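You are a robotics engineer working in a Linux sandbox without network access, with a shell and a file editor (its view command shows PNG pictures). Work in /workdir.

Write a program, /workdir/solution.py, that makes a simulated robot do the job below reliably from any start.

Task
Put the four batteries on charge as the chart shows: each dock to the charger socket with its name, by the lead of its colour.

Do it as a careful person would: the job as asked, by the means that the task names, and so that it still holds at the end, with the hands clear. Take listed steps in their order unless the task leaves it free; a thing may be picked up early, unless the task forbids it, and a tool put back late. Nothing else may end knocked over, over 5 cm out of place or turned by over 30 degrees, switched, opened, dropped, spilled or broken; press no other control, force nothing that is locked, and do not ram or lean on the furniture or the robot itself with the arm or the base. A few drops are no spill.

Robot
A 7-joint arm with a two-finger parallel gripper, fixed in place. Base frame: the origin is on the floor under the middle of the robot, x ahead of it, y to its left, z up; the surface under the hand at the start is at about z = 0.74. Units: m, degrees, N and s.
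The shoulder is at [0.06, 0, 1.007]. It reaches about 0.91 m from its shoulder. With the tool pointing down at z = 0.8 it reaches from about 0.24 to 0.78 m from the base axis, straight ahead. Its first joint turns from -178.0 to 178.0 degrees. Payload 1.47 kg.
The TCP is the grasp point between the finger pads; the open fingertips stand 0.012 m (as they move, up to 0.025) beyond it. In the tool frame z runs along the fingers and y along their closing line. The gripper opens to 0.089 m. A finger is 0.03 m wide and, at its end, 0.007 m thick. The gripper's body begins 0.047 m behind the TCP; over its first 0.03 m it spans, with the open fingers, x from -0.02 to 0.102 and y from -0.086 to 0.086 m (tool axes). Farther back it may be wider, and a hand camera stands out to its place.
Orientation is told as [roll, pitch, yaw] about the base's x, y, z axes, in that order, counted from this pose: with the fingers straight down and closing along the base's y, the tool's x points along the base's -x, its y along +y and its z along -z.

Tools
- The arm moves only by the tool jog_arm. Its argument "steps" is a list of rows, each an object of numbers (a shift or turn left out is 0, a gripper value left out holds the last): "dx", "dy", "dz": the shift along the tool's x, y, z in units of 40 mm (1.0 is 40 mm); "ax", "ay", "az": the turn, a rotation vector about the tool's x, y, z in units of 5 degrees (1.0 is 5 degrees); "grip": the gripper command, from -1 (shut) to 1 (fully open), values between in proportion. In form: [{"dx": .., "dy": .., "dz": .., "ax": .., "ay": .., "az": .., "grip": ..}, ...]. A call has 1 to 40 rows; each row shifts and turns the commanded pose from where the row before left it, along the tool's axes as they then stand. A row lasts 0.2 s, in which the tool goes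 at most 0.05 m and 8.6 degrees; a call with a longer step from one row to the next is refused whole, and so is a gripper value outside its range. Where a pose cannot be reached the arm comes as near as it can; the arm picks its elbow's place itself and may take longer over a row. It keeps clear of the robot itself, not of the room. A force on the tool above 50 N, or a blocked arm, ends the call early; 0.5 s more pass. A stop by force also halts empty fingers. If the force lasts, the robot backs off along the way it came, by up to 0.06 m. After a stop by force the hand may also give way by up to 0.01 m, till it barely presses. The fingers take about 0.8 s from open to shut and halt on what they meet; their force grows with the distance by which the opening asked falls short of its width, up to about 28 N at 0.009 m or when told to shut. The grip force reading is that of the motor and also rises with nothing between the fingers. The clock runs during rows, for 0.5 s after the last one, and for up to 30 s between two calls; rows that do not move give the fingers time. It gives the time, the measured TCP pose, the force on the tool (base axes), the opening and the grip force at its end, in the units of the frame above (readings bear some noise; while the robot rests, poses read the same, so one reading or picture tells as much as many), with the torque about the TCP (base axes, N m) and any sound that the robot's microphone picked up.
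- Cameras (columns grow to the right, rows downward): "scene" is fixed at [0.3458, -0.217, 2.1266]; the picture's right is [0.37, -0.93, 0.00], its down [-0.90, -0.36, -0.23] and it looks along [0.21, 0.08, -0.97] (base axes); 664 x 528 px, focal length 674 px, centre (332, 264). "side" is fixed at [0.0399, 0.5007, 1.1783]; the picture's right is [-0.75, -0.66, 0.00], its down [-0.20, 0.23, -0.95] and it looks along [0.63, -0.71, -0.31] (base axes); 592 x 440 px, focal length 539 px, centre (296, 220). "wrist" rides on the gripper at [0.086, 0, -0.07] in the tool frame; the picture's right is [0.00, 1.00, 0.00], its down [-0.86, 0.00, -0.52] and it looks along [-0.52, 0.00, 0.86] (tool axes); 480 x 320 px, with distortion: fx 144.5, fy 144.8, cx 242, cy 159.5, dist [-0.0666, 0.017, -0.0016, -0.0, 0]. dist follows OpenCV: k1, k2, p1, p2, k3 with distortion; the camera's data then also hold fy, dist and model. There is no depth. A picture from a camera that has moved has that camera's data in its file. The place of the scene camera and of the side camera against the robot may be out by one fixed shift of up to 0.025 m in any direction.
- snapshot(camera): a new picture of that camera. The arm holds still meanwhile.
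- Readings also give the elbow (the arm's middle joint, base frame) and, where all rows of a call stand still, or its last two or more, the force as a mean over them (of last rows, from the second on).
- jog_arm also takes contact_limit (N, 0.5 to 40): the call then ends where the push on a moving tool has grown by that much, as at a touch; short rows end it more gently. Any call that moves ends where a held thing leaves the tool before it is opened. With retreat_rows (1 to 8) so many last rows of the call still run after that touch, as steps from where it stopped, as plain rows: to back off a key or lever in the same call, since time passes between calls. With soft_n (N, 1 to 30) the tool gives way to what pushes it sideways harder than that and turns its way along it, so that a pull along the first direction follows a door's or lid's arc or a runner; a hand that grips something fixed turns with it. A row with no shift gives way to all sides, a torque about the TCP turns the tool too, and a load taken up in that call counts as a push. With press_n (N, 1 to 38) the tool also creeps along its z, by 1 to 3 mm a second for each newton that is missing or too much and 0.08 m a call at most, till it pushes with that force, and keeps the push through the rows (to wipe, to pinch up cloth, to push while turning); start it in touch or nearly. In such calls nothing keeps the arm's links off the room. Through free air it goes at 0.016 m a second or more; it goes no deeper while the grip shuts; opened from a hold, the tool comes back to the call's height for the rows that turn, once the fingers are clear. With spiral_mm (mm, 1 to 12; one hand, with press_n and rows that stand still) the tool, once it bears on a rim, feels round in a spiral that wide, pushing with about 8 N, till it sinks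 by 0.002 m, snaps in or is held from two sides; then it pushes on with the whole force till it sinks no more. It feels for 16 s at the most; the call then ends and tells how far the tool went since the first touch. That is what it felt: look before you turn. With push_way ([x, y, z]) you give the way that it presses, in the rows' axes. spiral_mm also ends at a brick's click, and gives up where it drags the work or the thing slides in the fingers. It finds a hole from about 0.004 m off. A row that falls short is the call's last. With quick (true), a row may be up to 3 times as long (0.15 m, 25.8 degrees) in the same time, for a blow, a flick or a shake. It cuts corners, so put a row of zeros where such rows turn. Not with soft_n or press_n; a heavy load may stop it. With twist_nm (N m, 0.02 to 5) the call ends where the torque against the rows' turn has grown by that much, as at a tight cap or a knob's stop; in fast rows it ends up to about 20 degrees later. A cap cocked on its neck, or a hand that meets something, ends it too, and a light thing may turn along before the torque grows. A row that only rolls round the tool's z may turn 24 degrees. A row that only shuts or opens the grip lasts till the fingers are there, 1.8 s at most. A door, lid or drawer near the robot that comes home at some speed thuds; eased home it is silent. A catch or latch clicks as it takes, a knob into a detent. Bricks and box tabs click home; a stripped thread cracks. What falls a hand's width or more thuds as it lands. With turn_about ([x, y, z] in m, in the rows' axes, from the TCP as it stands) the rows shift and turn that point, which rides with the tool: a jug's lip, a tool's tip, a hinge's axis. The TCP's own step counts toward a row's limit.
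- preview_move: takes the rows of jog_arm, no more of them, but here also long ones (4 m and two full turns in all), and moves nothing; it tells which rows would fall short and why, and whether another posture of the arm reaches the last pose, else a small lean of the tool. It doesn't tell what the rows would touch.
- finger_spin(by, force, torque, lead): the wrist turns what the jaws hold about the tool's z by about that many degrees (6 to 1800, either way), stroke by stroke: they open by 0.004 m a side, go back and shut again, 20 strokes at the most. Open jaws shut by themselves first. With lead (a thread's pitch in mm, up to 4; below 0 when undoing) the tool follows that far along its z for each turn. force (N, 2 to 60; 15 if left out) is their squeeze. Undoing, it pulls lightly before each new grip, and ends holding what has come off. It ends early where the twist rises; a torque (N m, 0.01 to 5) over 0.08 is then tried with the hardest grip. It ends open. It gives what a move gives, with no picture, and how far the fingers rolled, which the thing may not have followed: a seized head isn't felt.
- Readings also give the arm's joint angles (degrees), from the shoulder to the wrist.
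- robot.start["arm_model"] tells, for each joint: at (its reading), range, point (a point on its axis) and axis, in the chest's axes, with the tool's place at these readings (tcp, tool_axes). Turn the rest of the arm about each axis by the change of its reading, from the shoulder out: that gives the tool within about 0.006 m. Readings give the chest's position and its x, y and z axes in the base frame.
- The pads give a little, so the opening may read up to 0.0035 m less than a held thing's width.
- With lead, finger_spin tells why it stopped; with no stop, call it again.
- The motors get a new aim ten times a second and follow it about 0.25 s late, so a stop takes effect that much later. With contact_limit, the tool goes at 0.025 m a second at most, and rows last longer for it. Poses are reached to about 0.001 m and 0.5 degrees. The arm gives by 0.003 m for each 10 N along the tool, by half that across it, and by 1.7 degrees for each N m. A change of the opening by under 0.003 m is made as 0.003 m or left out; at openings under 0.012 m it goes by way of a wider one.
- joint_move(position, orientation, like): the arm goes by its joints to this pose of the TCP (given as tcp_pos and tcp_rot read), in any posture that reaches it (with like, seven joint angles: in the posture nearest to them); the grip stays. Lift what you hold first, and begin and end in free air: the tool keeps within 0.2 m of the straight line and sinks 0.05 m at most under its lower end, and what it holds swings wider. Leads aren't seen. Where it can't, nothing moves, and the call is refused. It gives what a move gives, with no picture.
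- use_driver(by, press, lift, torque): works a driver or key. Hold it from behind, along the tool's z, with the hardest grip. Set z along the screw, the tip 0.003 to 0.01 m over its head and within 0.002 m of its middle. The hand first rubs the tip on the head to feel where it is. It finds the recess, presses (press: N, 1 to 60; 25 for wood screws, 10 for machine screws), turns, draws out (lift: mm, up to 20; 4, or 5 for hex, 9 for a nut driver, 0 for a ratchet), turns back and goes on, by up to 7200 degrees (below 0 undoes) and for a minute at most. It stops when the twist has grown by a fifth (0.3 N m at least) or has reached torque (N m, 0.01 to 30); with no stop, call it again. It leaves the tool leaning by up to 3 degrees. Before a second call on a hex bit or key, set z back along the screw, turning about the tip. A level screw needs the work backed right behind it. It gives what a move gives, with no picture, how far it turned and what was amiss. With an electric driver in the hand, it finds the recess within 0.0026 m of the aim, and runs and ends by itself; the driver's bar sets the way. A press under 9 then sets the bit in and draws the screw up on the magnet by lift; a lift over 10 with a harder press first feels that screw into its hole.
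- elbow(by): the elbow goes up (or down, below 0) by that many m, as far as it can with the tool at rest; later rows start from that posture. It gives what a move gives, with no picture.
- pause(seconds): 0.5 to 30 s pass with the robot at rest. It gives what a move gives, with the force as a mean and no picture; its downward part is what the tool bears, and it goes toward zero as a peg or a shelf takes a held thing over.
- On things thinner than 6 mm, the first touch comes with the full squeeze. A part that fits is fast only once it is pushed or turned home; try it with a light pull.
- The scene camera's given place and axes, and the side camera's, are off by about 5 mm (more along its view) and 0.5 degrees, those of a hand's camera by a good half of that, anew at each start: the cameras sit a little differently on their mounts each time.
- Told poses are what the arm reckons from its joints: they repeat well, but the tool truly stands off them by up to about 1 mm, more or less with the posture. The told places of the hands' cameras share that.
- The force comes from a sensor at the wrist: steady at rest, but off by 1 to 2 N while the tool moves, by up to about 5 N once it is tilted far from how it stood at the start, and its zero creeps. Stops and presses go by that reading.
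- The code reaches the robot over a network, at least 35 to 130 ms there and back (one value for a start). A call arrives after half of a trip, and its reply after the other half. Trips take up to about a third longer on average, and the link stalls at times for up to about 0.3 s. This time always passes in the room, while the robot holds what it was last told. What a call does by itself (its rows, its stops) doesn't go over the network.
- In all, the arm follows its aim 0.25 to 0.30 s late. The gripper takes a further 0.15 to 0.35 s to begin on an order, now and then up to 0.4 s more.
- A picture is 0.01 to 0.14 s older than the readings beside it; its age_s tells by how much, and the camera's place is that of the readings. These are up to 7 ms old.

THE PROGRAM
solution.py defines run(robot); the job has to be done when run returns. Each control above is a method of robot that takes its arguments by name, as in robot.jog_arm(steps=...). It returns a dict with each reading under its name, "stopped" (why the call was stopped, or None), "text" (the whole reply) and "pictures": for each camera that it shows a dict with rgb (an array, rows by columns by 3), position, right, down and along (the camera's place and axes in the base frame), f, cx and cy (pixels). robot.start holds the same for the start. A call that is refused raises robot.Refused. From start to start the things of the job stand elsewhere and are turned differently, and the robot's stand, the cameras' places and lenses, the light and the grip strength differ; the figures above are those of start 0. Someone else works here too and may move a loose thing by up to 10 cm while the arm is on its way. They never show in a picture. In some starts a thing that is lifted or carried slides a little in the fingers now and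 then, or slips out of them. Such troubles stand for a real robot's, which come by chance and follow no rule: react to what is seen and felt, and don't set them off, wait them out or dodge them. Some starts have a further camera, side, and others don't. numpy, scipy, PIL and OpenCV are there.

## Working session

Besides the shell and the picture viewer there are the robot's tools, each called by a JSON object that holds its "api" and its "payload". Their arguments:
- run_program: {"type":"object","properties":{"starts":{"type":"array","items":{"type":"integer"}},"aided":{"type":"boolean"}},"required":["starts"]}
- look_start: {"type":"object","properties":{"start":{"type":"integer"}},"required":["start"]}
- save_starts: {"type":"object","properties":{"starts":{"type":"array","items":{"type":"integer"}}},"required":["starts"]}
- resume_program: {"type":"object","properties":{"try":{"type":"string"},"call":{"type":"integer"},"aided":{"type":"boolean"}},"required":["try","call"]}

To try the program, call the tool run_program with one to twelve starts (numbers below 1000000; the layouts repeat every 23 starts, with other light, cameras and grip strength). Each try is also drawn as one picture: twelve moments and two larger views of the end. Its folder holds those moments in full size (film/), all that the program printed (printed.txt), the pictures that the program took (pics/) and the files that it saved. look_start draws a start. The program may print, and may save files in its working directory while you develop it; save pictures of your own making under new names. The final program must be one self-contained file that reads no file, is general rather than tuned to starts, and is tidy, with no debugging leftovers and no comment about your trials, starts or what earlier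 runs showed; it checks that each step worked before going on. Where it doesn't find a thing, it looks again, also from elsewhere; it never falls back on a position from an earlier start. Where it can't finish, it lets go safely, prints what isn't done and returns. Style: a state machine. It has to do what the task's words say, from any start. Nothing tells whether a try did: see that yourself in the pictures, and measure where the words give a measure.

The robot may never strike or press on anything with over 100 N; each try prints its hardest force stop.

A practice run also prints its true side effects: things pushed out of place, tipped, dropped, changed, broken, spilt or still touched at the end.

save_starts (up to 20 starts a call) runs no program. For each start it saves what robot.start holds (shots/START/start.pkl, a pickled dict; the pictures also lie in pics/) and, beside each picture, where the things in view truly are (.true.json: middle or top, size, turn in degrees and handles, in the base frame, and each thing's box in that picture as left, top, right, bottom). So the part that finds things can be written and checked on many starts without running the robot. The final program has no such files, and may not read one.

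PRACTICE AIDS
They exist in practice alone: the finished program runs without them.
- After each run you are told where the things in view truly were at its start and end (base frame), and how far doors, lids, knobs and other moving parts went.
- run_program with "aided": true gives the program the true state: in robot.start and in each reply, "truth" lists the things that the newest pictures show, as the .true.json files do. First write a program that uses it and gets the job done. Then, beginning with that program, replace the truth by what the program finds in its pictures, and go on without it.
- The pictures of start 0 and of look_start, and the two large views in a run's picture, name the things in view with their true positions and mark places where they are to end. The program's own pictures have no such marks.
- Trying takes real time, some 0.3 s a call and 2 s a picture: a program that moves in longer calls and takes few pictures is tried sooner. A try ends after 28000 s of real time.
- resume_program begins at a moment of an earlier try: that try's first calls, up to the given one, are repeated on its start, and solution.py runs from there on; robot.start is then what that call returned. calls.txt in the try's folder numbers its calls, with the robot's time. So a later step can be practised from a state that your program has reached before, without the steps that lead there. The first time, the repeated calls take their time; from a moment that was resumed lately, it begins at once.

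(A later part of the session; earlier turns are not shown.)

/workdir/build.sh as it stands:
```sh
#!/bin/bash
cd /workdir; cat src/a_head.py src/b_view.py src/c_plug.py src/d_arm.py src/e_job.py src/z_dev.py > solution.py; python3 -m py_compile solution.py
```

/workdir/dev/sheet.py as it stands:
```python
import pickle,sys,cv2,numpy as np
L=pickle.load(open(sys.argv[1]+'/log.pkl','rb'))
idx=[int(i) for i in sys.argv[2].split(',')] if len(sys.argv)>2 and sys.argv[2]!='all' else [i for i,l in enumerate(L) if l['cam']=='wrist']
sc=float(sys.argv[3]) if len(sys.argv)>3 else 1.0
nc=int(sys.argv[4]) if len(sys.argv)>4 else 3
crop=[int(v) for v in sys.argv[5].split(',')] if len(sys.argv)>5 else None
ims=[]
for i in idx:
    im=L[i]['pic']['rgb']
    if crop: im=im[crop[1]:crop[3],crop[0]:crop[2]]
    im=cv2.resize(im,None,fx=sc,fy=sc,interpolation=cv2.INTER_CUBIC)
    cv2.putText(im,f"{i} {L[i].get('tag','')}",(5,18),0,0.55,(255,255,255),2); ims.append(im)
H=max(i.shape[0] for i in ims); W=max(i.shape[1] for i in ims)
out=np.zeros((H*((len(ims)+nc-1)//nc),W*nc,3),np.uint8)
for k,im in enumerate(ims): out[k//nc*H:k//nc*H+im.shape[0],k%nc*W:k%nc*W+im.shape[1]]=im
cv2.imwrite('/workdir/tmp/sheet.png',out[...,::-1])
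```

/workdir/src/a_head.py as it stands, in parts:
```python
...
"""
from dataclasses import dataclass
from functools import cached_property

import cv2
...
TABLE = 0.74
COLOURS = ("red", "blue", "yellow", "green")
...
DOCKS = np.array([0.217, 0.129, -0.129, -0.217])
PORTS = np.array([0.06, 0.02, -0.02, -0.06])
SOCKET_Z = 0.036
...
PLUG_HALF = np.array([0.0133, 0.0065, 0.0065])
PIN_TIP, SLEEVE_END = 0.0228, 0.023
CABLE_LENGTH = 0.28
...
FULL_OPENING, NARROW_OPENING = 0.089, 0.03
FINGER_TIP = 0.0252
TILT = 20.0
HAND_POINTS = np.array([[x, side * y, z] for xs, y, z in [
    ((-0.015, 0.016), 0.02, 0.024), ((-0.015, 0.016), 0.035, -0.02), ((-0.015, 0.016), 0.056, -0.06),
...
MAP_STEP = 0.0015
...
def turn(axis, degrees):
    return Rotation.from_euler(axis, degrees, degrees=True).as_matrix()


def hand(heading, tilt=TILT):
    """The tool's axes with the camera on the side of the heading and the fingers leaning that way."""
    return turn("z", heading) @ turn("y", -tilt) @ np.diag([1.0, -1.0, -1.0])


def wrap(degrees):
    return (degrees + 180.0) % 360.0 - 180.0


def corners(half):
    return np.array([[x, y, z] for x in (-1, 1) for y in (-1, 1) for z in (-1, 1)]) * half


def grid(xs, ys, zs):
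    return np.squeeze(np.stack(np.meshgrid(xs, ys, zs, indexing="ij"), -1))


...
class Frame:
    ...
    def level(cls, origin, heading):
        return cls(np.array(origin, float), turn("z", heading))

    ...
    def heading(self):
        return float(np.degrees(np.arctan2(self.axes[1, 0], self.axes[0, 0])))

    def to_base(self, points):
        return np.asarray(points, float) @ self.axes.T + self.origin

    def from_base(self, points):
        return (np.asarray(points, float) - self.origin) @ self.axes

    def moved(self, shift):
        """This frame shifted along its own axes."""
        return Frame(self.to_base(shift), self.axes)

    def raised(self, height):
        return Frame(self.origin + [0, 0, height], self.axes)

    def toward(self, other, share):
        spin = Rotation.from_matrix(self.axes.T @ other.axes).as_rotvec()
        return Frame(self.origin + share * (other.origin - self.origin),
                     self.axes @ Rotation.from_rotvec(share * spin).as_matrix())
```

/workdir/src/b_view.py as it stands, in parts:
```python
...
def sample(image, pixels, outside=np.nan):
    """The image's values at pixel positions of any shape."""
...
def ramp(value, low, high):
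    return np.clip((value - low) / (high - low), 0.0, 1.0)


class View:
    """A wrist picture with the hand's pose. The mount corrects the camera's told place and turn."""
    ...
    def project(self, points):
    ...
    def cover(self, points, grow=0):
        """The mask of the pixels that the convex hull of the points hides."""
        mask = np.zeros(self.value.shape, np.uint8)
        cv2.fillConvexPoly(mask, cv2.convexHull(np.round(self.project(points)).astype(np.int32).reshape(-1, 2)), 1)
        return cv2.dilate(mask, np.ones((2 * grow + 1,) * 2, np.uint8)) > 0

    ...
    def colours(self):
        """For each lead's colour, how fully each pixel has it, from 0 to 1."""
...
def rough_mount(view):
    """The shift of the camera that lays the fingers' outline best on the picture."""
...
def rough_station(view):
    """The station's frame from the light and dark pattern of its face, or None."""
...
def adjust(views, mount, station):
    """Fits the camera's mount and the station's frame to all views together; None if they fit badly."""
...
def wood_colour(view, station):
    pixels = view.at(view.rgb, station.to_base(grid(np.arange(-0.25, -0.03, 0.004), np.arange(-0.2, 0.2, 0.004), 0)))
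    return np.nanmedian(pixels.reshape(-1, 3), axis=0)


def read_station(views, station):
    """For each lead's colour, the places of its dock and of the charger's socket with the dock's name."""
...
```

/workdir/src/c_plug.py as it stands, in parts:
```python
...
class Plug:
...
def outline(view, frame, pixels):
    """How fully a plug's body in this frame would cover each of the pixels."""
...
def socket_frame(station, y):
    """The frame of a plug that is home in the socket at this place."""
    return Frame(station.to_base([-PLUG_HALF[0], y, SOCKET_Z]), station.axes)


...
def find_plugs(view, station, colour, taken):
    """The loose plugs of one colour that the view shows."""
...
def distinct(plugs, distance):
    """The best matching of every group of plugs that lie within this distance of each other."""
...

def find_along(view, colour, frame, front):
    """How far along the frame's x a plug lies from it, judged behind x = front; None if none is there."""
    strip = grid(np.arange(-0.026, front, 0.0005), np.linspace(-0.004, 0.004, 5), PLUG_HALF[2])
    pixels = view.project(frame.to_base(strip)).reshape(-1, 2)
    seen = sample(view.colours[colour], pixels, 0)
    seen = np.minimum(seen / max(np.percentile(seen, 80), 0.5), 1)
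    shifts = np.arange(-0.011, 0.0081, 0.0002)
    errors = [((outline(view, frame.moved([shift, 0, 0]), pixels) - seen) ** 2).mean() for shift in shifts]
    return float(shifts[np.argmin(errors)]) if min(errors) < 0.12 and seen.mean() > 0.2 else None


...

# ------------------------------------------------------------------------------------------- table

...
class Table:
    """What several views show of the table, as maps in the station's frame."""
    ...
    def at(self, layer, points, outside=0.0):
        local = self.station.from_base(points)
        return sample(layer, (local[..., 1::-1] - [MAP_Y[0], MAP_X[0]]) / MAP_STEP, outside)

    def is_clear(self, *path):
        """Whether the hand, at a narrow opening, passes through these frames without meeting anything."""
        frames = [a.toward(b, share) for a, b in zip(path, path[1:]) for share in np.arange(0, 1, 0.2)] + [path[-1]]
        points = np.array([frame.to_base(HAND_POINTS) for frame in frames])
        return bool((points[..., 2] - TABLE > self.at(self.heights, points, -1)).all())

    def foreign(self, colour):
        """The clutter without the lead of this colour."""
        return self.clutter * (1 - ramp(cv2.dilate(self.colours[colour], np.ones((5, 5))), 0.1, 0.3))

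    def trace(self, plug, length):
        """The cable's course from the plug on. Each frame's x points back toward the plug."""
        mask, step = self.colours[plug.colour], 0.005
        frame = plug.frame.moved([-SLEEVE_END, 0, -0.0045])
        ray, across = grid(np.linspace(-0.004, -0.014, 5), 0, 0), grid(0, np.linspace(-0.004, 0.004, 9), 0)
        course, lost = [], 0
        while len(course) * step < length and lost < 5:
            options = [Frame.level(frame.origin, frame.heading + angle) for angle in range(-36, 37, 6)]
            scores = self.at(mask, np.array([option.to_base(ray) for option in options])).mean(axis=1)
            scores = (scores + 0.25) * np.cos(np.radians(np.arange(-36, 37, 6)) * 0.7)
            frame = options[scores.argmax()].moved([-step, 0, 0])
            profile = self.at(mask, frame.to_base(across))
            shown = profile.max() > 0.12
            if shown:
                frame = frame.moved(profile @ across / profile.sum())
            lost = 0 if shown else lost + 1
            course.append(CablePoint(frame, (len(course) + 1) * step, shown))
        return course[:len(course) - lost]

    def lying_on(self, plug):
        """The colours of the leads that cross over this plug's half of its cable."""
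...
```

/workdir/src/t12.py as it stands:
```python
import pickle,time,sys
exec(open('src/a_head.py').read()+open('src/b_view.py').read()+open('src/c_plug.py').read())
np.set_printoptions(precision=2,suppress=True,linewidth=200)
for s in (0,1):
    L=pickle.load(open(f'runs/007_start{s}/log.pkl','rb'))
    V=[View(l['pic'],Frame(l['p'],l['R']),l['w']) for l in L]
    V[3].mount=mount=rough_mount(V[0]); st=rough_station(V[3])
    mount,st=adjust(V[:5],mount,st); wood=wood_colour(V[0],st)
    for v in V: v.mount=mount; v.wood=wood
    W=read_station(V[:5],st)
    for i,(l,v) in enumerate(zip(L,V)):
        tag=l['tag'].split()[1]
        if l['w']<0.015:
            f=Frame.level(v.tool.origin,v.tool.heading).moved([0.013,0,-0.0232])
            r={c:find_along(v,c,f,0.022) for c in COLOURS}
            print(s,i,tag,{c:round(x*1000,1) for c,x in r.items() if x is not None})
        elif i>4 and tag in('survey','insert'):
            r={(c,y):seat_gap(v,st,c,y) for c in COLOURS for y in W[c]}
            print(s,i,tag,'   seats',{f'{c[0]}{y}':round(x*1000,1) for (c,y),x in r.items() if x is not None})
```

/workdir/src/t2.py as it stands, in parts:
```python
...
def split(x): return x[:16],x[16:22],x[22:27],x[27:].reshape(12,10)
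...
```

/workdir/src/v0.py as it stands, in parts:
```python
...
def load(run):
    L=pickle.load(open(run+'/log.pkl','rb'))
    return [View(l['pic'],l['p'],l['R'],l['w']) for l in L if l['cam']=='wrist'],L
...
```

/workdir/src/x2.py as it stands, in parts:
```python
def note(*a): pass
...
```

View /workdir/tmp/s_a.png

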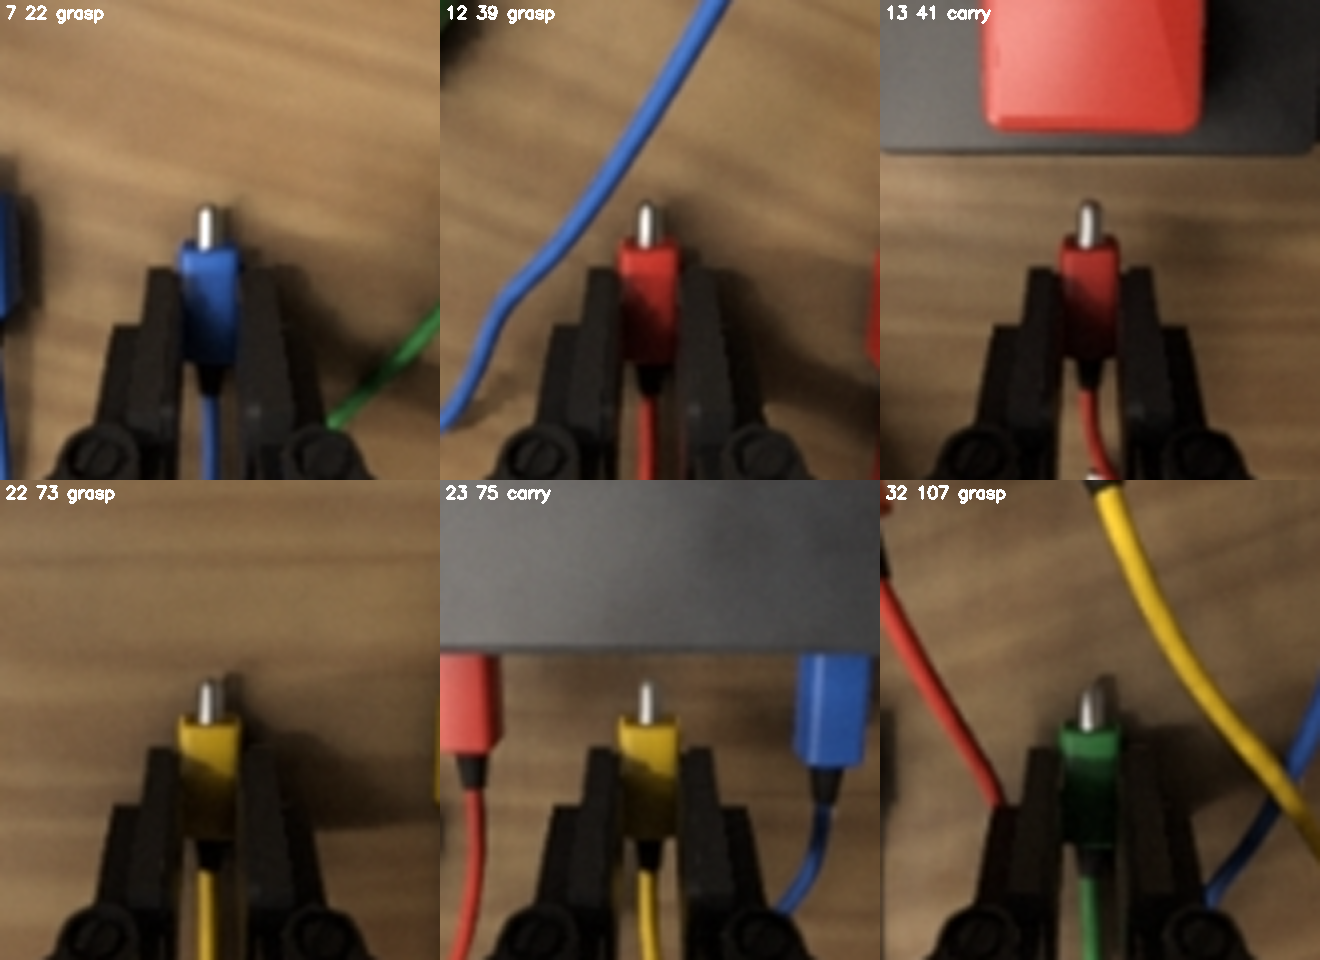

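View /workdir/tmp/sheet.png

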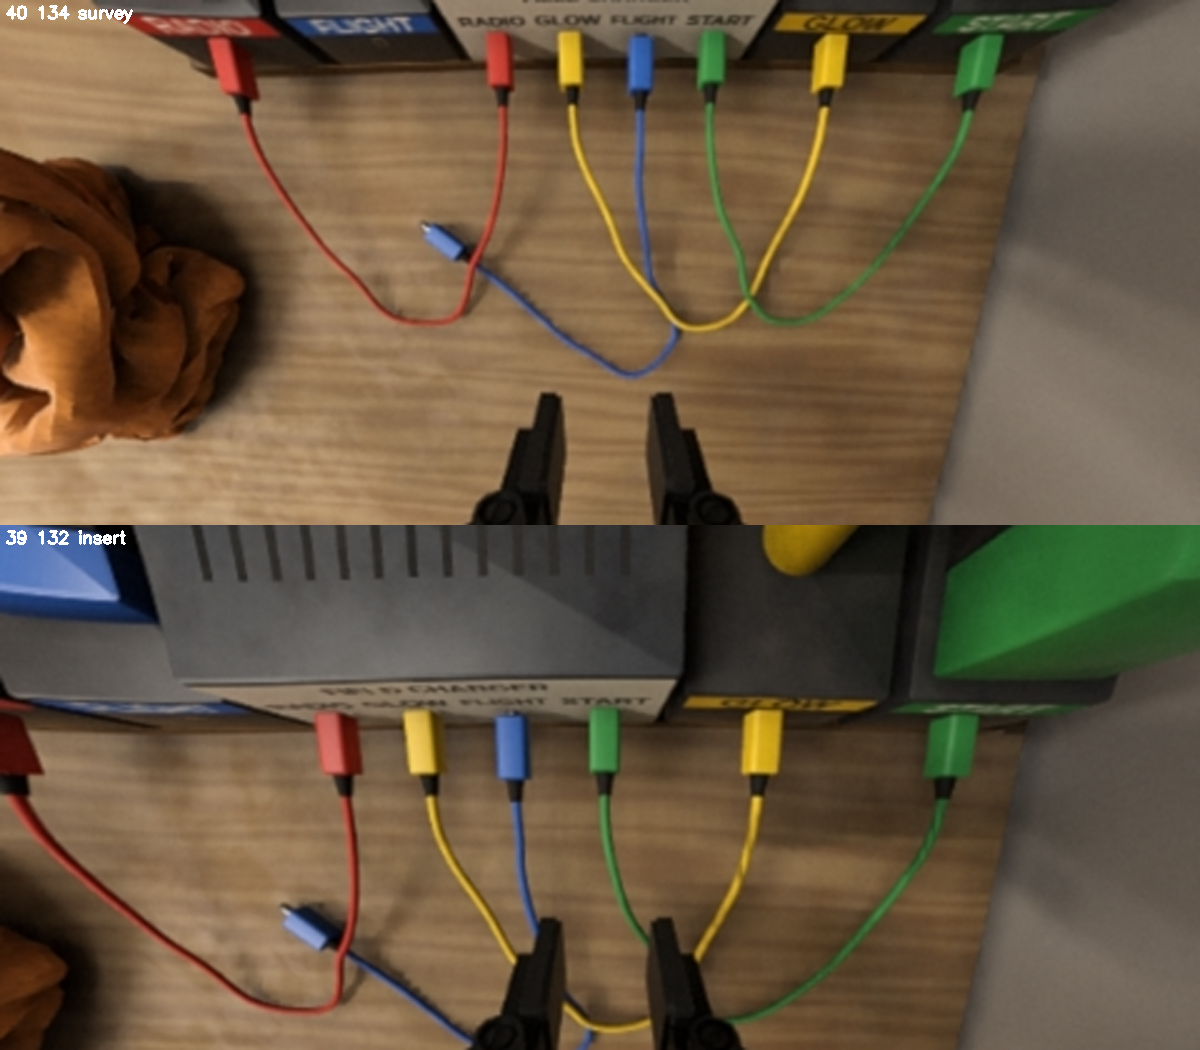

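```bash
cd /workdir; python3 - <<'EOF'
s=open('src/c_plug.py').read()
old=s[s.index('def find_along('):s.index('# ------------------------------------------------------------------------------------------- table')]
new='''def find_along(view, colour, frame, span):
    """How far along the frame's x a plug lies from it, judged within this span of x; None if none is there."""
    strip = grid(np.arange(*span, 0.0005), np.linspace(-0.004, 0.004, 5), PLUG_HALF[2])
    pixels = view.project(frame.to_base(strip)).reshape(-1, 2)
    seen = sample(view.colours[colour], pixels, 0)
    seen = np.minimum(seen / max(np.percentile(seen, 80), 0.5), 1)
    shifts = np.arange(-0.011, 0.0081, 0.0002)
    errors = [((outline(view, frame.moved([shift, 0, 0]), pixels) - seen) ** 2).mean() for shift in shifts]
    return float(shifts[np.argmin(errors)]) if min(errors) < 0.12 and seen.mean() > 0.15 else None


def seat_gap(view, station, colour, y):
    """How far a plug of this colour stands off the face at this socket; None if none sticks in it."""
    shift = find_along(view, colour, socket_frame(station, y), (-0.026, 0.003))
    return None if shift is None else -shift


'''
s=s.replace(old,new)
old=s[s.index('    def foreign(self'):s.index('    def trace(self')]
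new='''    def crowding(self, colour, points):
        """How much lies around these points, leaving out the lead of this colour."""
        foreign = self.clutter * (1 - ramp(cv2.dilate(self.colours[colour], np.ones((5, 5))), 0.1, 0.3))
        return self.at(cv2.GaussianBlur(foreign, (0, 0), 0.02 / MAP_STEP), points, 1)

'''
s=s.replace(old,new)
open('src/c_plug.py','w').write(s)

s=open('src/a_head.py').read()
s=s.replace('''FINGER_TIP = 0.0252
TILT = 20.0
''','''FINGER_TIP, FINGER_HALF, FINGER_THICKNESS = 0.0252, 0.015, 0.008
TILT, MAX_HEADING = 20.0, 140.0
''')
s=s.replace('''def corners(half):''','''def bearing(vectors):
    return np.degrees(np.arctan2(vectors[..., 1], vectors[..., 0]))


def corners(half):''')
s=s.replace('''        return float(np.degrees(np.arctan2(self.axes[1, 0], self.axes[0, 0])))''','''        return float(bearing(self.axes[:, 0]))''')
s=s.replace('''    def toward(self''','''    def at_height(self, height):
        """This frame at a height over the table."""
        return self.raised(TABLE + height - self.origin[2])

    def toward(self''')
open('src/a_head.py','w').write(s)
EOF
cat > src/d_arm.py <<'EOF'
# ------------------------------------------------------------------------------------------- plans

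TRAVEL_Z = 0.11
STAGE_DEPTH, ARC_DEPTH, TOW_DEPTH = -0.19, -0.13, -0.09


@dataclass
class Grip:
    pose: Frame
    opening: float
    clutter: float


@dataclass
class Drag:
    grip: Grip
    goal: Frame


def grip_pose(point, heading, tilt):
    """The tool's pose with the fingertips just clear of the table, either side of this point."""
    axes = hand(heading, tilt)
    height = 0.0008 - FINGER_TIP * axes[2, 2] + FINGER_HALF * abs(axes[2, 0])
    return Frame(point - FINGER_TIP * axes[:, 2], axes).at_height(height)


def can_reach(table, pose):
    """Whether the hand can turn to this pose's heading over the table and come down to it."""
    above = pose.at_height(TRAVEL_Z)
    return (abs(wrap(pose.heading - bearing(pose.origin))) < MAX_HEADING
            and table.is_clear(turning_place(table.station, above), above, pose))


def turning_place(station, pose):
    """A place near this pose, away from the station and the table's sides, with the hand facing the station."""
    x, y, z = station.from_base(pose.origin)
    return Frame(station.to_base([min(x, -0.075), np.clip(y, -0.15, 0.15), z]), hand(station.heading))


def plan_grip(view, table, plug):
    """The grip on a plug's body whose fingers meet the least clutter; None if the hand has no room."""
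    cells = grid(np.arange(-0.022, 0.0145, 0.001), np.arange(-0.035, 0.0355, 0.001), -0.004)
    others = view.clutter * ~view.cover(plug.frame.to_base(corners(PLUG_HALF)), 2)
    clutter = view.at(others, plug.frame.to_base(cells), 0) * (np.abs(cells[..., 1]) > 0.006)
    options = []
    for opening in (0.019, 0.022, 0.025, 0.028):
        play = (opening - 0.019) / 2
        for offset in np.arange(-play, play + 1e-4, 0.0015):
            met = clutter[np.abs(cells[..., 1] - offset) < opening / 2 + FINGER_THICKNESS].sum()
            pose = grip_pose(plug.frame.to_base([-0.0044, offset, 0]), plug.frame.heading, TILT)
            options.append((met + 1500 * (abs(offset) - play), Grip(pose, opening, met)))
    grip = min(options, key=lambda option: option[0])[1]
    return grip if can_reach(table, grip.pose) else None


def cable_grips(table, plug, span, ideal):
    """The grips on a cable within a span of lengths from its plug, the best first, each with its length."""
    side = np.arange(0.007, 0.02, 0.001)
    cells = grid(np.arange(-0.016, 0.0165, 0.001), np.r_[side, -side], 0)
    options = []
    for point in table.trace(plug, span[1]):
        if point.shown and point.length > span[0]:
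            met = table.at(table.clutter, point.frame.to_base(cells), 1).sum()
            for heading in (point.frame.heading, point.frame.heading + 180):
                for tilt in (0, 15, -15):
                    cost = met + 1500 * abs(point.length - ideal) + abs(tilt) + 0.1 * abs(wrap(heading))
                    options.append((cost, point, Grip(grip_pose(point.frame.origin, heading, tilt), 0.022, met)))
    options.sort(key=lambda option: option[0])
    return ((grip, point) for _, point, grip in options if can_reach(table, grip.pose))


def plan_drag(table, plugs, span, ideal, depth, lane, anchor=None):
    """How to pull a lead by its cable so that these plugs trail to free places behind a depth; or None.

    The anchor is where the cable leaves a plug that is already in its socket.
    """
    station, starts = table.station, np.array([plug.frame.origin for plug in plugs])
    goals = station.to_base(grid(np.arange(-0.38, -0.09, 0.015), np.arange(-0.2, 0.201, 0.02), 0)).reshape(-1, 1, 3)
    for grip, point in islice(cable_grips(table, plugs[0], span, ideal), 8):
        tails = np.array([point.length, CABLE_LENGTH - point.length])[:len(plugs)] + SLEEVE_END - 0.008
        distances = np.linalg.norm(starts - goals, axis=-1)
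        ends = goals + (starts - goals) * np.minimum(tails / distances, 1)[..., None]
        local, headings = station.from_base(ends), bearing((ends - goals).mean(axis=1))
        pulls = np.linalg.norm(goals[:, 0] - point.frame.origin, axis=1)
        costs = (20 * table.crowding(plugs[0].colour, ends).sum(axis=1) + 3 * pulls
                 + 2 * np.abs(local[..., 1].mean(axis=1) - lane) + ramp(np.abs(headings - station.heading), 30, 90))
        good = ((local[..., 0] < depth) & (np.abs(local[..., 1]) < 0.19)).all(axis=1)
        good &= (distances - tails).max(axis=1) > 0.03
        if anchor is not None:
            good &= np.linalg.norm(goals[:, 0] - anchor, axis=1) < CABLE_LENGTH - point.length - 0.035
            costs += 1 - ramp(np.abs(wrap(headings - bearing(anchor - goals[:, 0]))), 20, 50)
        for i in sorted(np.flatnonzero(good), key=lambda i: costs[i])[:30]:
            swing = wrap(headings[i] - bearing(starts.mean(axis=0) - point.frame.origin))
            heading = wrap(grip.pose.heading)
            spin = turn("z", np.clip(heading + np.clip(swing, -120, 120), -115, 115) - heading)
            goal = Frame(goals[i, 0] + spin @ (grip.pose.origin - point.frame.origin), spin @ grip.pose.axes)
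            goal = goal.at_height(grip.pose.origin[2] - TABLE + 0.002)
            if table.is_clear(grip.pose, goal) and can_reach(table, goal):
                return Drag(grip, goal)
    return None


def free_place(table, colour, near, anchor):
    """A place on the table, not far from a point, where a plug can be laid down and taken up again."""
    places = table.station.to_base(grid(np.arange(-0.2, -0.07, 0.01), np.arange(-0.18, 0.181, 0.01), 0)).reshape(-1, 3)
    costs = 20 * table.crowding(colour, places) + 5 * np.linalg.norm(places - near, axis=1)
    if anchor is not None:
        costs += 100 * (np.linalg.norm(places - anchor, axis=1) > CABLE_LENGTH - 0.07)
    return places[costs.argmin()]


# --------------------------------------------------------------------------------------------- arm

class Arm:
    """The robot's controls in terms of frames."""

    FINGERS_DOWN = np.diag([-1.0, 1.0, -1.0])

    def __init__(self, robot):
        self.robot = robot
        self.grip = 1.0
        self._take(robot.start)

    def _take(self, reply):
        self.tool = Frame(np.array(reply["tcp_pos"], float), turn("xyz", reply["tcp_rot"]) @ self.FINGERS_DOWN)
        self.opening, self.joints = reply["width"], reply["joint angles"]
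        self.force, self.snapped = np.array(reply["contact_force"], float), "snap" in reply["text"]
        return reply["stopped"]

    def _rows(self, start, end, step):
        shift = end.origin - start.origin
        spin = Rotation.from_matrix(start.axes.T @ end.axes).as_rotvec()
        count = int(max(1, np.ceil(np.linalg.norm(shift) / step), np.ceil(np.degrees(np.linalg.norm(spin)) / 7)))
        rows = []
        for i in range(count):
            axes = start.axes @ Rotation.from_rotvec(spin * i / count).as_matrix()
            values = np.r_[axes.T @ shift / 0.04, np.degrees(spin) / 5] / count
            rows.append(dict(zip(("dx", "dy", "dz", "ax", "ay", "az"), values.tolist()), grip=self.grip))
        return rows

    def move(self, *path, step=0.035, **options):
        """Goes through the frames in straight lines. Tells whether it got there without being stopped."""
        rows = [row for a, b in zip((self.tool,) + path, path) for row in self._rows(a, b, step)]
        for i in range(0, len(rows), 40):
            if self._take(self.robot.jog_arm(steps=rows[i:i + 40], **options)):
                return False
        return np.linalg.norm(self.tool.origin - path[-1].origin) < 0.005

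    def nudge(self, shift):
        """Shifts the commanded pose, so that a blocked tool pushes harder, and lets the force settle."""
        rows = self._rows(self.tool, Frame(self.tool.origin + shift, self.tool.axes), 0.004)
        self._take(self.robot.jog_arm(steps=rows + [{"grip": self.grip}] * 2))

    def jaws(self, opening):
        self.grip = float(np.clip(2 * opening / FULL_OPENING - 1, -1, 1))
        self._take(self.robot.jog_arm(steps=[{"grip": self.grip}] * 2))

    def settle(self, pose):
        """Takes the posture with the elbow up and the joints near the middle of their ranges, if it can."""
        angles = Rotation.from_matrix(pose.axes @ self.FINGERS_DOWN).as_euler("xyz", degrees=True)
        with suppress(self.robot.Refused):
            self._take(self.robot.joint_move(position=pose.origin.tolist(), orientation=angles.tolist(),
                                             like=[0, 5, 0, 125, 0, 30, 0]))

    def look(self, mount=None, wood=None):
        return View(self.robot.snapshot(camera="wrist")["pictures"]["wrist"], self.tool, self.opening, mount, wood)


EOF
cat > src/e_job.py <<'EOF'
# --------------------------------------------------------------------------------------------- job

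FIRST_LOOKS = [(0.5, 0.0, 0.96), (0.47, 0.08, 0.99), (0.47, -0.08, 0.99), (0.52, 0.0, 0.93)]
SURVEY_LOOKS = [(-0.19, 0.0, 0.17), (-0.3, 0.0, 0.17), (-0.16, -0.13, 0.13), (-0.16, 0.13, 0.13),
                (-0.27, 0.13, 0.15), (-0.27, -0.13, 0.15)]
AIMS = [(0, 0), (0, 0.004), (0, -0.004), (0.003, 0), (-0.003, 0),
        (0.003, 0.004), (-0.003, 0.004), (0.003, -0.004), (-0.003, -0.004)]
AIM_HIGH = 0.0017
PUSH_STEP, RIM_DEPTH, RIM_FORCE, MAX_PUSH = 0.002, 0.0032, 15.0, 34.0
MAX_GAP, MAX_SLIDE = 0.0018, 0.0013
MAX_SETBACKS, MAX_SURVEYS = 10, 60


class Job:
    """The state machine. Each state is a method that returns the next state, or None at the end.

    prepare -> find_station -> survey -> choose -> approach -> grasp -> carry -> insert -> verify -> survey
    choose and approach go to drag when a lead has to be pulled clear first, carry and insert go to put_down
    when they fail, verify goes to reseat when a plug is not home, and choose ends by inspect -> finish.
    """

    def __init__(self, robot):
        self.arm = Arm(robot)
        self.mount = self.wood = self.station = self.wiring = None
        self.views, self.table, self.loose = [], None, {}
        self.colour = self.socket = self.plug = self.grip = self.pull = None
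        self.held = None
        self.seated, self.reseated = set(), set()
        self.setbacks, self.stagings = Counter(), Counter()
        self.station_looks, self.surveys = iter(FIRST_LOOKS), 0

    # Helpers

    def pose(self, x, y, z, tilt=TILT):
        """The tool facing the station, at a place in the station's frame."""
        return Frame(self.station.to_base([x, y, z]), hand(self.station.heading, tilt))

    def look(self):
        return self.arm.look(self.mount, self.wood)

    def travel(self, pose):
        """Goes to a pose over everything that lies on the table, turning the hand where there is room."""
        ends = [frame.at_height(max(frame.origin[2] - TABLE, TRAVEL_Z)) for frame in (self.arm.tool, pose)]
        turns = [turning_place(self.station, end) for end in ends if abs(wrap(end.heading - self.station.heading)) > 5]
        return self.arm.move(ends[0], *turns, ends[1], pose)

    def open_sockets(self, colour):
        return sorted(y for y in self.wiring[colour] if y not in self.seated)

    def anchor(self, colour):
        """Where the cable leaves this lead's plug that is in a socket; None if the lead is loose."""
        ends = [socket_frame(self.station, y).to_base([-SLEEVE_END, 0, 0])
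                for y in self.wiring[colour] if y in self.seated]
        return ends[0] if ends else None

    def in_the_way(self, colour):
        """The loose leads with a plug where this lead will pass or come to lie."""
        def places(name):
            return [self.station.from_base(plug.frame.origin)[:2] for plug in self.loose[name]]

        arc = [[x, y] for x in (0, ARC_DEPTH) for y in self.wiring[colour]]
        hull = cv2.convexHull(np.float32(places(colour) + arc))
        return [other for other in COLOURS
                if other != colour and self.anchor(other) is None and self.stagings[other] < 2
                and any(x > STAGE_DEPTH + 0.02 and cv2.pointPolygonTest(hull, (x, y), True) > -0.03
                        for x, y in places(other))]

    def covered(self, colour):
        """How many other loose leads lie on this one."""
        above = set().union(*(self.table.lying_on(plug) for plug in self.loose[colour]))
        return sum(bool(self.loose[other]) for other in above - {colour})

    def take(self, grip):
        """Comes down to a grip and shuts the jaws. Tells whether nothing was in the fingers' way."""
        arm = self.arm
        arm.jaws(grip.opening)
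        if not self.travel(grip.pose.raised(0.025)):
            return False
        rest = arm.force
        arm.move(grip.pose, contact_limit=4)
        if np.linalg.norm(arm.tool.origin - grip.pose.origin) > 0.0035 or np.linalg.norm(arm.force - rest) > 12:
            return False
        arm.jaws(0)
        return True

    def let_go(self):
        """Opens the jaws a little and draws the fingers straight out."""
        arm = self.arm
        arm.jaws(max(arm.opening + 0.01, 0.02) if arm.grip == -1 else arm.opening)
        arm.move(arm.tool.moved([0, 0, -0.04]))
        arm.jaws(NARROW_OPENING)
        self.held = None

    def setback(self):
        self.setbacks[self.colour] += 1
        return self.survey

    def held_shift(self):
        """How far the plug lies, along its length, from where it is thought to be held; None if it is not seen."""
        if not 0.011 < self.arm.opening < 0.0145:
            return None
        plug = Frame.level(self.arm.tool.to_base(self.held), self.arm.tool.heading)
        return find_along(self.look(), self.colour, plug, (0.004, 0.024))

    def holding_at(self, point):
        """The tool facing the station with the held plug's middle at this point."""
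        axes = hand(self.station.heading)
        return Frame(point - axes @ self.held, axes)

    def push(self, entry, rim_force):
        """Pushes straight on from the pose of first touch. Tells "home", "rim" or "stuck"."""
        arm, way = self.arm, self.station.axes[:, 0]
        arm.move(Frame(entry.origin - 0.003 * way, entry.axes), step=0.005)
        start, rest, pushed, outcome = arm.tool.origin, arm.force, 0.0, None
        trace = []  # dev
        while outcome is None:
            arm.nudge(PUSH_STEP * way)
            pushed += PUSH_STEP
            depth, force = (arm.tool.origin - entry.origin) @ way, (rest - arm.force) @ way
            trace.append(f"{depth * 1000:.1f}:{force:.0f}")  # dev
            if arm.snapped:
                outcome = "home"
            elif force > rim_force and depth < RIM_DEPTH:
                outcome = "rim"
            elif force > MAX_PUSH or pushed > 0.032:
                outcome = "stuck"
        note("push", self.colour, self.socket, outcome, *trace, arm.force - rest)
        arm.nudge(way * (-pushed if outcome == "rim" else (arm.tool.origin - start) @ way - pushed))
        return outcome

    def gap(self, view, y):
        colour = next(colour for colour, sockets in self.wiring.items() if y in sockets)
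        return colour, seat_gap(view, self.station, colour, y)

    # States

    def prepare(self):
        """Turns the hand so that its camera is on the far side, by the way that unwinds the wrist."""
        arm = self.arm
        middle = np.array([0.42, np.clip(arm.tool.origin[1], -0.1, 0.1), 1.03])
        arm.move(Frame(middle, arm.tool.axes @ turn("z", -np.sign(arm.joints[6]) * 90)))
        first = Frame(np.array(FIRST_LOOKS[0]), hand(0, 25))
        arm.move(first)
        arm.settle(first)
        return self.find_station

    def find_station(self):
        """Finds the station, fits the camera's mount on it, and reads which socket belongs to which dock."""
        arm, place = self.arm, next(self.station_looks, None)
        if place is None:
            return self.finish
        arm.move(Frame(np.array(place), hand(0, 25)))
        arm.jaws(FULL_OPENING)
        views = [arm.look()]
        mount = views[0].mount = rough_mount(views[0])
        self.station = rough_station(views[0])
        if self.station is None:
            return self.find_station
        arm.move(self.pose(-0.14, place[1] / 4, 0.13, tilt=22))
        views.append(arm.look(mount))
        arm.jaws(NARROW_OPENING)
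        for y in (-0.12, 0, 0.12):
            arm.move(self.pose(-0.125, y + place[1] / 4, 0.07))
            views.append(arm.look(mount))
        fit = adjust(views, mount, rough_station(views[3]) or self.station)
        if fit is None:
            return self.find_station
        self.mount, self.station = fit
        self.wood = wood_colour(views[0], self.station)
        for view in views:
            view.wood = self.wood
        self.wiring = read_station(views, self.station)
        note("station", self.station.origin, self.station.heading, self.wiring)
        return self.survey if self.wiring else self.find_station

    def survey(self):
        """Maps the table and finds the loose plugs, from more places while some are missing."""
        self.surveys += 1
        if self.surveys > MAX_SURVEYS:
            return self.finish
        if len(self.seated) == len(DOCKS) + len(PORTS):
            return self.inspect
        if max(abs(self.arm.joints[0]), abs(self.arm.joints[2])) > 60:
            self.travel(self.pose(-0.27, 0.03, 0.25))
            self.arm.settle(self.arm.tool)
        self.views, self.loose = [], {colour: [] for colour in COLOURS}
        for place in SURVEY_LOOKS:
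            self.travel(self.pose(*place, tilt=17))
            self.views.append(self.look())
            for colour in filter(self.open_sockets, COLOURS):
                found = find_plugs(self.views[-1], self.station, colour, self.seated)
                self.loose[colour] = distinct(self.loose[colour] + found, 0.012)[:2]
            if len(self.views) > 1 and all(len(self.loose[c]) >= len(self.open_sockets(c)) for c in COLOURS):
                break
        self.table = Table(self.views, self.station, self.seated)
        note("survey", len(self.views), {c: [(*self.station.from_base(p.frame.origin)[:2], p.frame.heading, p.match) for p in ps] for c, ps in self.loose.items() if ps})
        return self.choose

    def choose(self):
        """Picks the next plug and socket, or a lead that has to be pulled out of the way first."""
        def rank(colour):
            front = max(self.station.from_base(plug.frame.origin)[0] for plug in self.loose[colour])
            return (self.setbacks[colour] // 4, len(self.open_sockets(colour)),
                    len(self.in_the_way(colour)) + 1.5 * self.covered(colour), -front)

        todo = [colour for colour in COLOURS if self.open_sockets(colour) and self.setbacks[colour] < MAX_SETBACKS]
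        if not any(self.loose[colour] for colour in todo):
            self.setbacks.update(todo * 3)
            return self.inspect
        colour = min((colour for colour in todo if self.loose[colour]), key=rank)
        for other in sorted(self.in_the_way(colour), key=self.covered):
            self.stagings[other] += 1
            self.pull = plan_drag(self.table, self.loose[other], (0.11, 0.17), CABLE_LENGTH / 2, STAGE_DEPTH,
                                  np.mean(self.wiring[other]))
            note("stage", other, "for", colour, self.pull is not None)
            if self.pull:
                self.colour = other
                return self.drag
        sockets = self.open_sockets(colour)
        plugs = sorted(self.loose[colour], key=lambda plug: self.station.from_base(plug.frame.origin)[1])
        leftward = np.mean(sockets) > np.mean([self.station.from_base(plug.frame.origin)[1] for plug in plugs])
        leading = -1 if leftward else 0
        self.colour, self.plug, self.socket = colour, plugs[leading], sockets[leading]
        return self.approach

    def approach(self):
        """Looks at the chosen plug from near by and decides whether it can be taken as it lies."""
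        x, y, _ = self.station.from_base(self.plug.frame.origin)
        near, far = self.pose(min(x - 0.065, -0.07), y, 0.085), self.pose(*SURVEY_LOOKS[0])
        poses = (near.toward(far, share) for share in np.arange(0, 1, 0.05))
        self.travel(next((pose for pose in poses if self.table.is_clear(pose)), far))
        view = self.look()
        found = find_plugs(view, self.station, self.colour, self.seated)
        distances = [np.linalg.norm(plug.frame.origin - self.plug.frame.origin) for plug in found]
        if min(distances, default=1) > 0.015:
            note("approach: not found", self.colour)
            return self.setback()
        self.plug = found[np.argmin(distances)]
        self.table = Table(self.views + [view], self.station, self.seated)
        self.grip = plan_grip(view, self.table, self.plug)
        tries = self.setbacks[self.colour]
        note("approach", self.colour, self.socket, self.station.from_base(self.plug.frame.origin)[:2], self.plug.frame.heading, self.plug.match, self.grip and (self.grip.clutter, self.grip.opening))
        if self.grip and self.grip.clutter < (35 + 20 * tries if tries % 3 < 2 else 0):
            return self.grasp
        self.pull = plan_drag(self.table, [self.plug], (0.02, 0.15), 0.035, TOW_DEPTH, self.socket,
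                              self.anchor(self.colour))
        note("tow", self.pull is not None)
        if self.pull is None and self.grip:
            return self.grasp
        self.setbacks[self.colour] += 1
        return self.drag if self.pull else self.survey

    def drag(self):
        """Takes a lead by its cable and pulls it along the table."""
        arm, pull = self.arm, self.pull
        note("drag", self.colour, self.station.from_base(pull.grip.pose.origin), pull.grip.pose.heading, pull.grip.clutter, "to", self.station.from_base(pull.goal.origin), pull.goal.heading)
        taken = self.take(pull.grip) and 0.0008 < arm.opening < 0.0062
        note("taken", taken, arm.opening)
        if taken:
            arm.move(arm.tool.raised(0.012), pull.goal.raised(0.012), contact_limit=5)
            arm.move(arm.tool.at_height(pull.goal.origin[2] - TABLE), contact_limit=4)
        self.let_go()
        return self.survey if taken else self.setback()

    def grasp(self):
        """Takes the plug by its body and sees where it sits in the fingers."""
        arm, shift = self.arm, None
        if self.take(self.grip):
            self.held = arm.tool.from_base(self.plug.frame.origin) * [1, 0, 1]
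            shift = self.held_shift()
        note("held", shift, arm.opening)
        if shift is None or abs(shift) > 0.003:
            self.let_go()
            return self.setback()
        self.held += arm.tool.axes.T @ turn("z", arm.tool.heading) @ [shift, 0, 0]
        return self.carry

    def carry(self):
        """Brings the plug before its socket and checks that it has not slid in the fingers."""
        arm = self.arm
        lifted = arm.tool.at_height(0.085)
        path = [lifted, turning_place(self.station, lifted),
                self.holding_at(self.station.to_base([-PIN_TIP - 0.03, self.socket, SOCKET_Z + 0.025])),
                self.holding_at(self.station.to_base([-PIN_TIP - 0.01, self.socket, SOCKET_Z + AIM_HIGH]))]
        arrived = arm.move(*path, contact_limit=7)
        shift = self.held_shift()
        note("carried", arrived, shift, arm.opening)
        return self.insert if arrived and shift is not None and abs(shift) < MAX_SLIDE else self.put_down

    def insert(self):
        """Pushes the plug home, aiming a little to the sides when its pin meets the socket's rim."""
        for side, up in AIMS:
            entry = self.holding_at(self.station.to_base([-PIN_TIP, self.socket + side, SOCKET_Z + AIM_HIGH + up]))
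            outcome = self.push(entry, RIM_FORCE + 2 * self.setbacks[self.colour])
            if outcome != "rim":
                if outcome == "home":
                    self.seated.add(self.socket)
                self.let_go()
                return self.verify
            if self.arm.opening < 0.011:
                break
        return self.put_down

    def put_down(self):
        """Lays the plug on a free place, so that it can be taken anew."""
        arm = self.arm
        if arm.opening > 0.002:
            place = free_place(self.table, self.colour, arm.tool.origin, self.anchor(self.colour))
            goal = self.holding_at(place + [0, 0, PLUG_HALF[2]])
            arm.move(turning_place(self.station, arm.tool.at_height(0.085)), goal.at_height(0.085), contact_limit=7)
            arm.move(arm.tool.at_height(goal.origin[2] - TABLE), contact_limit=3)
        note("put down", self.colour)
        self.let_go()
        return self.setback()

    def verify(self):
        """Looks whether the plug is home in its socket."""
        self.arm.move(self.pose(-0.1, self.socket, 0.1))
        gap = self.gap(self.look(), self.socket)[1]
        note("verify", self.colour, self.socket, gap)
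        if gap is not None and gap < MAX_GAP and (self.socket in self.seated or self.socket in self.reseated):
            self.seated.add(self.socket)
            return self.survey
        self.seated.discard(self.socket)
        if gap is None or self.setbacks[self.colour] >= MAX_SETBACKS:
            return self.setback()
        self.plug = Plug(self.colour, socket_frame(self.station, self.socket).moved([-gap, 0, 0]), 1.0)
        return self.reseat

    def reseat(self):
        """Pushes a plug that stands off the face home, with the fingers on its sleeve and against its body."""
        arm, axes = self.arm, hand(self.station.heading)
        corner = axes @ [FINGER_HALF, 0, FINGER_TIP]
        entry = Frame(self.plug.frame.to_base([-PLUG_HALF[0], 0, -0.001]) - corner, axes)
        behind = Frame(entry.origin - 0.004 * self.station.axes[:, 0], axes)
        self.setbacks[self.colour] += 1
        arm.jaws(0.02)
        if arm.move(behind.raised(0.025)) and arm.move(behind, contact_limit=4):
            arm.jaws(0)
            self.push(entry, np.inf)
            self.reseated.add(self.socket)
        self.let_go()
        return self.verify

    def inspect(self):
        """Looks at every socket once more."""
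        self.seated = set()
        doubtful = []
        for middle, sockets in ((DOCKS[:2].mean(), DOCKS[:2]), (0, PORTS), (DOCKS[2:].mean(), DOCKS[2:])):
            self.travel(self.pose(-0.1, middle, 0.1))
            view = self.look()
            for y in sockets:
                colour, gap = self.gap(view, y)
                note("inspect", colour, y, gap)
                if gap is not None and gap < MAX_GAP:
                    self.seated.add(y)
                elif self.setbacks[colour] < MAX_SETBACKS:
                    doubtful.append((gap is None, colour, y))
        if not doubtful:
            return self.finish
        _, self.colour, self.socket = min(doubtful)
        self.seated.add(self.socket)
        self.setbacks[self.colour] += 1
        return self.verify

    def finish(self):
        """Takes the empty hand away and tells what is not done."""
        if self.wiring is None:
            print("Not done: the charging station could not be found or read, so no dock is connected.")
            return None
        if self.held is not None:
            self.put_down()
        self.travel(self.pose(-0.22, 0, 0.22))
        missing = [colour for colour in COLOURS if self.open_sockets(colour)]
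        print(f"Not done: not connected are the leads {', '.join(missing)}." if missing else "All four docks are connected.")
        return None


def run(robot):
    job = Job(robot)
    state = job.prepare
    while state:
        try:
            state = state()
        except robot.Refused as refusal:
            print(f"The robot refused a move: {refusal}")
            state = None if state == job.finish else job.finish
EOF
python3 - <<'EOF'
s=open('/workdir/src/a_head.py').read()
s=s.replace('''from dataclasses import dataclass
from functools import cached_property
''','''from collections import Counter
from contextlib import suppress
from dataclasses import dataclass
from functools import cached_property
from itertools import islice
''')
open('/workdir/src/a_head.py','w').write(s)
EOF
sed -i 's/find_along(v,c,f,0.022)/find_along(v,c,f,(0.004,0.024))/' src/t12.py; OMP_NUM_THREADS=1 python3 src/t12.py | grep -v seats | awk '{printf "%s | ", $0}'; ./build.sh
```

```text
0 7 grasp {'blue': -1.2} | 0 8 carry {'blue': -2.0} | 0 9 insert {} | 0 12 grasp {'red': -1.4} | 0 13 carry {'red': -1.4} | 0 17 grasp {'red': -2.6} | 0 18 carry {'red': -1.2} | 0 22 grasp {'yellow': -1.0} | 0 23 carry {'yellow': -1.4} | 0 27 grasp {'yellow': -3.4} | 0 28 carry {'yellow': -2.2} | 0 32 grasp {'green': -2.8} | 0 33 carry {'green': -3.0} | 0 37 grasp {'green': -1.8} | 0 38 carry {'green': -2.4} | 0 42 grasp {'blue': -1.0} | 0 43 carry {'blue': -1.4} | 0 46 grasp {} | 0 47 carry {} | 0 48 insert {} | 0 51 grasp {'blue': -0.4} | 0 52 carry {} | 0 58 grasp {} | 0 59 carry {} | 1 7 grasp {'green': -1.2} | 1 8 carry {'green': -1.2} | 1 9 insert {'green': 8.0} | 1 12 grasp {'red': -1.0} | 1 13 carry {'red': -1.0} | 1 17 grasp {'red': -2.0} | 1 18 carry {'red': -1.4} | 1 22 grasp {'green': -2.2}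 | 1 23 carry {} | 1 24 insert {'green': 8.0} | 1 27 grasp {'green': -2.0} | 1 28 carry {'green': -2.0} | 1 29 insert {'green': 8.0} | 
```

```bash
cd /workdir; cat > src/t13.py <<'EOF'
import pickle,time,sys
exec(open('src/a_head.py').read()+open('src/b_view.py').read()+open('src/c_plug.py').read())
np.set_printoptions(precision=2,suppress=True,linewidth=200)
for s in (0,1):
    L=pickle.load(open(f'runs/007_start{s}/log.pkl','rb'))
    V=[View(l['pic'],Frame(l['p'],l['R']),l['w']) for l in L]
    V[3].mount=mount=rough_mount(V[0]); st=rough_station(V[3])
    mount,st=adjust(V[:5],mount,st); wood=wood_colour(V[0],st)
    for v in V: v.mount=mount; v.wood=wood
    for i,(l,v) in enumerate(zip(L,V)):
        tag=l['tag'].split()[1]
        if l['w']<0.015 and tag!='insert':
            f=Frame.level(v.tool.origin,v.tool.heading).moved([0.013,0,-0.0232])
            xs=np.arange(0,0.0201,0.001)
            P={c:v.at(v.colours[c],f.to_base(grid(xs,np.linspace(-.004,.004,5),0.0065))).mean(axis=1) for c in COLOURS}
            c=max(P,key=lambda c:P[c].sum())
            print(s,i,tag,c.ljust(6),''.join(str(min(9,int(p*10))) for p in P[c]),l['w'])
EOF
OMP_NUM_THREADS=1 python3 src/t13.py
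```

```text
0 7 grasp blue   789999999999999720000 0.0132
0 8 carry blue   135799999999998300000 0.0132
0 12 grasp red    899999999999999631000 0.0129
0 13 carry red    789999999999998630000 0.0129
0 17 grasp red    999999999999985200000 0.0129
0 18 carry red    467899999999999631000 0.0129
0 22 grasp yellow 579999999999998651000 0.0129
0 23 carry yellow 778988888899998630000 0.0129
0 27 grasp yellow 999999999999862000000 0.0132
0 28 carry yellow 578999999999996410000 0.0132
0 32 grasp green  000368999999995100000 0.0132
0 33 carry green  000157899999995100000 0.0132
0 37 grasp green  999999999999998410000 0.0129
0 38 carry green  000258999999997200000 0.0132
0 42 grasp blue   999999999999999830000 0.0129
0 43 carry blue   135799999999999732222 0.0129
0 46 grasp blue   000000002456655420000 0.0129
0 47 carry blue   420000000000000000000 0.0129
0 51 grasp blue   999999999999999962000 0.0129
0 52 carry blue   246899999999999964444 0.0132
0 58 grasp blue   999994000000000256677 0.0135
0 59 carry blue   999994000000000256677 0.0135
1 7 grasp green  023579999999999730000 0.0129
1 8 carry green  000026899999999620000 0.0129
1 12 grasp red    357899999999999631000 0.0132
1 13 carry red    678999999999999741000 0.0129
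1 17 grasp red    999999999999997300000 0.0132
1 18 carry red    013577888899998510000 0.0129
1 22 grasp green  001123334445564100000 0.0135
1 23 carry green  000000000269999830000 0.0135
1 27 grasp green  001368999999998300000 0.0132
1 28 carry green  000036899999998300000 0.0132
```

```bash
cd /workdir; sed -i 's/strip = grid(np.arange(\*span, 0.0005), np.linspace(-0.004, 0.004, 5), PLUG_HALF\[2\])/strip = grid(np.arange(*span, 0.0005), [-0.0048, -0.0038, 0.0038, 0.0048], PLUG_HALF[2])/' src/c_plug.py; sed -i 's/(0.004,0.024)/(0.008,0.024)/' src/t12.py; OMP_NUM_THREADS=1 python3 src/t12.py > tmp/o.txt; grep -v seats tmp/o.txt | grep -v insert | awk '{printf "%s | ", $0}'; echo; grep seats tmp/o.txt | grep insert
```

```text
0 7 grasp {'blue': -1.0} | 0 8 carry {'blue': -2.2} | 0 12 grasp {'red': -0.2} | 0 13 carry {'red': -0.6} | 0 17 grasp {'red': -2.2} | 0 18 carry {'red': -0.2} | 0 22 grasp {'yellow': 0.0} | 0 23 carry {'yellow': -0.4} | 0 27 grasp {'yellow': -2.8} | 0 28 carry {'yellow': -1.4} | 0 32 grasp {'green': -2.2} | 0 33 carry {'green': -2.6} | 0 37 grasp {'green': -1.6} | 0 38 carry {'green': -2.0} | 0 42 grasp {'blue': -0.8} | 0 43 carry {} | 0 46 grasp {} | 0 47 carry {} | 0 51 grasp {'blue': 0.0} | 0 52 carry {'blue': 8.0} | 0 58 grasp {} | 0 59 carry {} | 1 7 grasp {'green': -0.6} | 1 8 carry {'green': -1.0} | 1 12 grasp {'red': 0.4} | 1 13 carry {'red': 0.2} | 1 17 grasp {'red': -2.0} | 1 18 carry {'red': -1.0} | 1 22 grasp {} | 1 23 carry {'green': -1.2} | 1 27 grasp {'green': -1.8} | 1 28 carry {'green': -2.0} | 
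0 14 insert    seats {'r0.217': -0.6, 'b-0.02': 3.4}
0 19 insert    seats {'r0.217': -0.4, 'r0.06': -1.0, 'b-0.02': 3.2}
0 24 insert    seats {'r0.217': -0.6, 'r0.06': -1.2, 'b-0.02': 2.2, 'y0.02': -1.4}
0 29 insert    seats {'r0.06': -0.8, 'b-0.02': 2.0, 'y-0.129': -1.2}
0 34 insert    seats {'b-0.02': 2.0, 'y0.02': -1.4, 'g-0.217': -1.4}
0 39 insert    seats {'b-0.02': 2.4, 'y-0.129': -0.2, 'g-0.217': -0.8, 'g-0.06': -0.8}
1 14 insert    seats {'r0.217': -1.4}
1 19 insert    seats {'r0.217': -2.6, 'r0.06': -1.4}
```

```bash
cd /workdir; sed -i 's/\[-0.0048, -0.0038, 0.0038, 0.0048\]/np.linspace(-0.004, 0.004, 5)/' src/c_plug.py; python3 dev/sheet.py runs/007_start0 17,18,27,28,7,8,42,43 6 4 215,150,270,215
```

```text
(no output)
```

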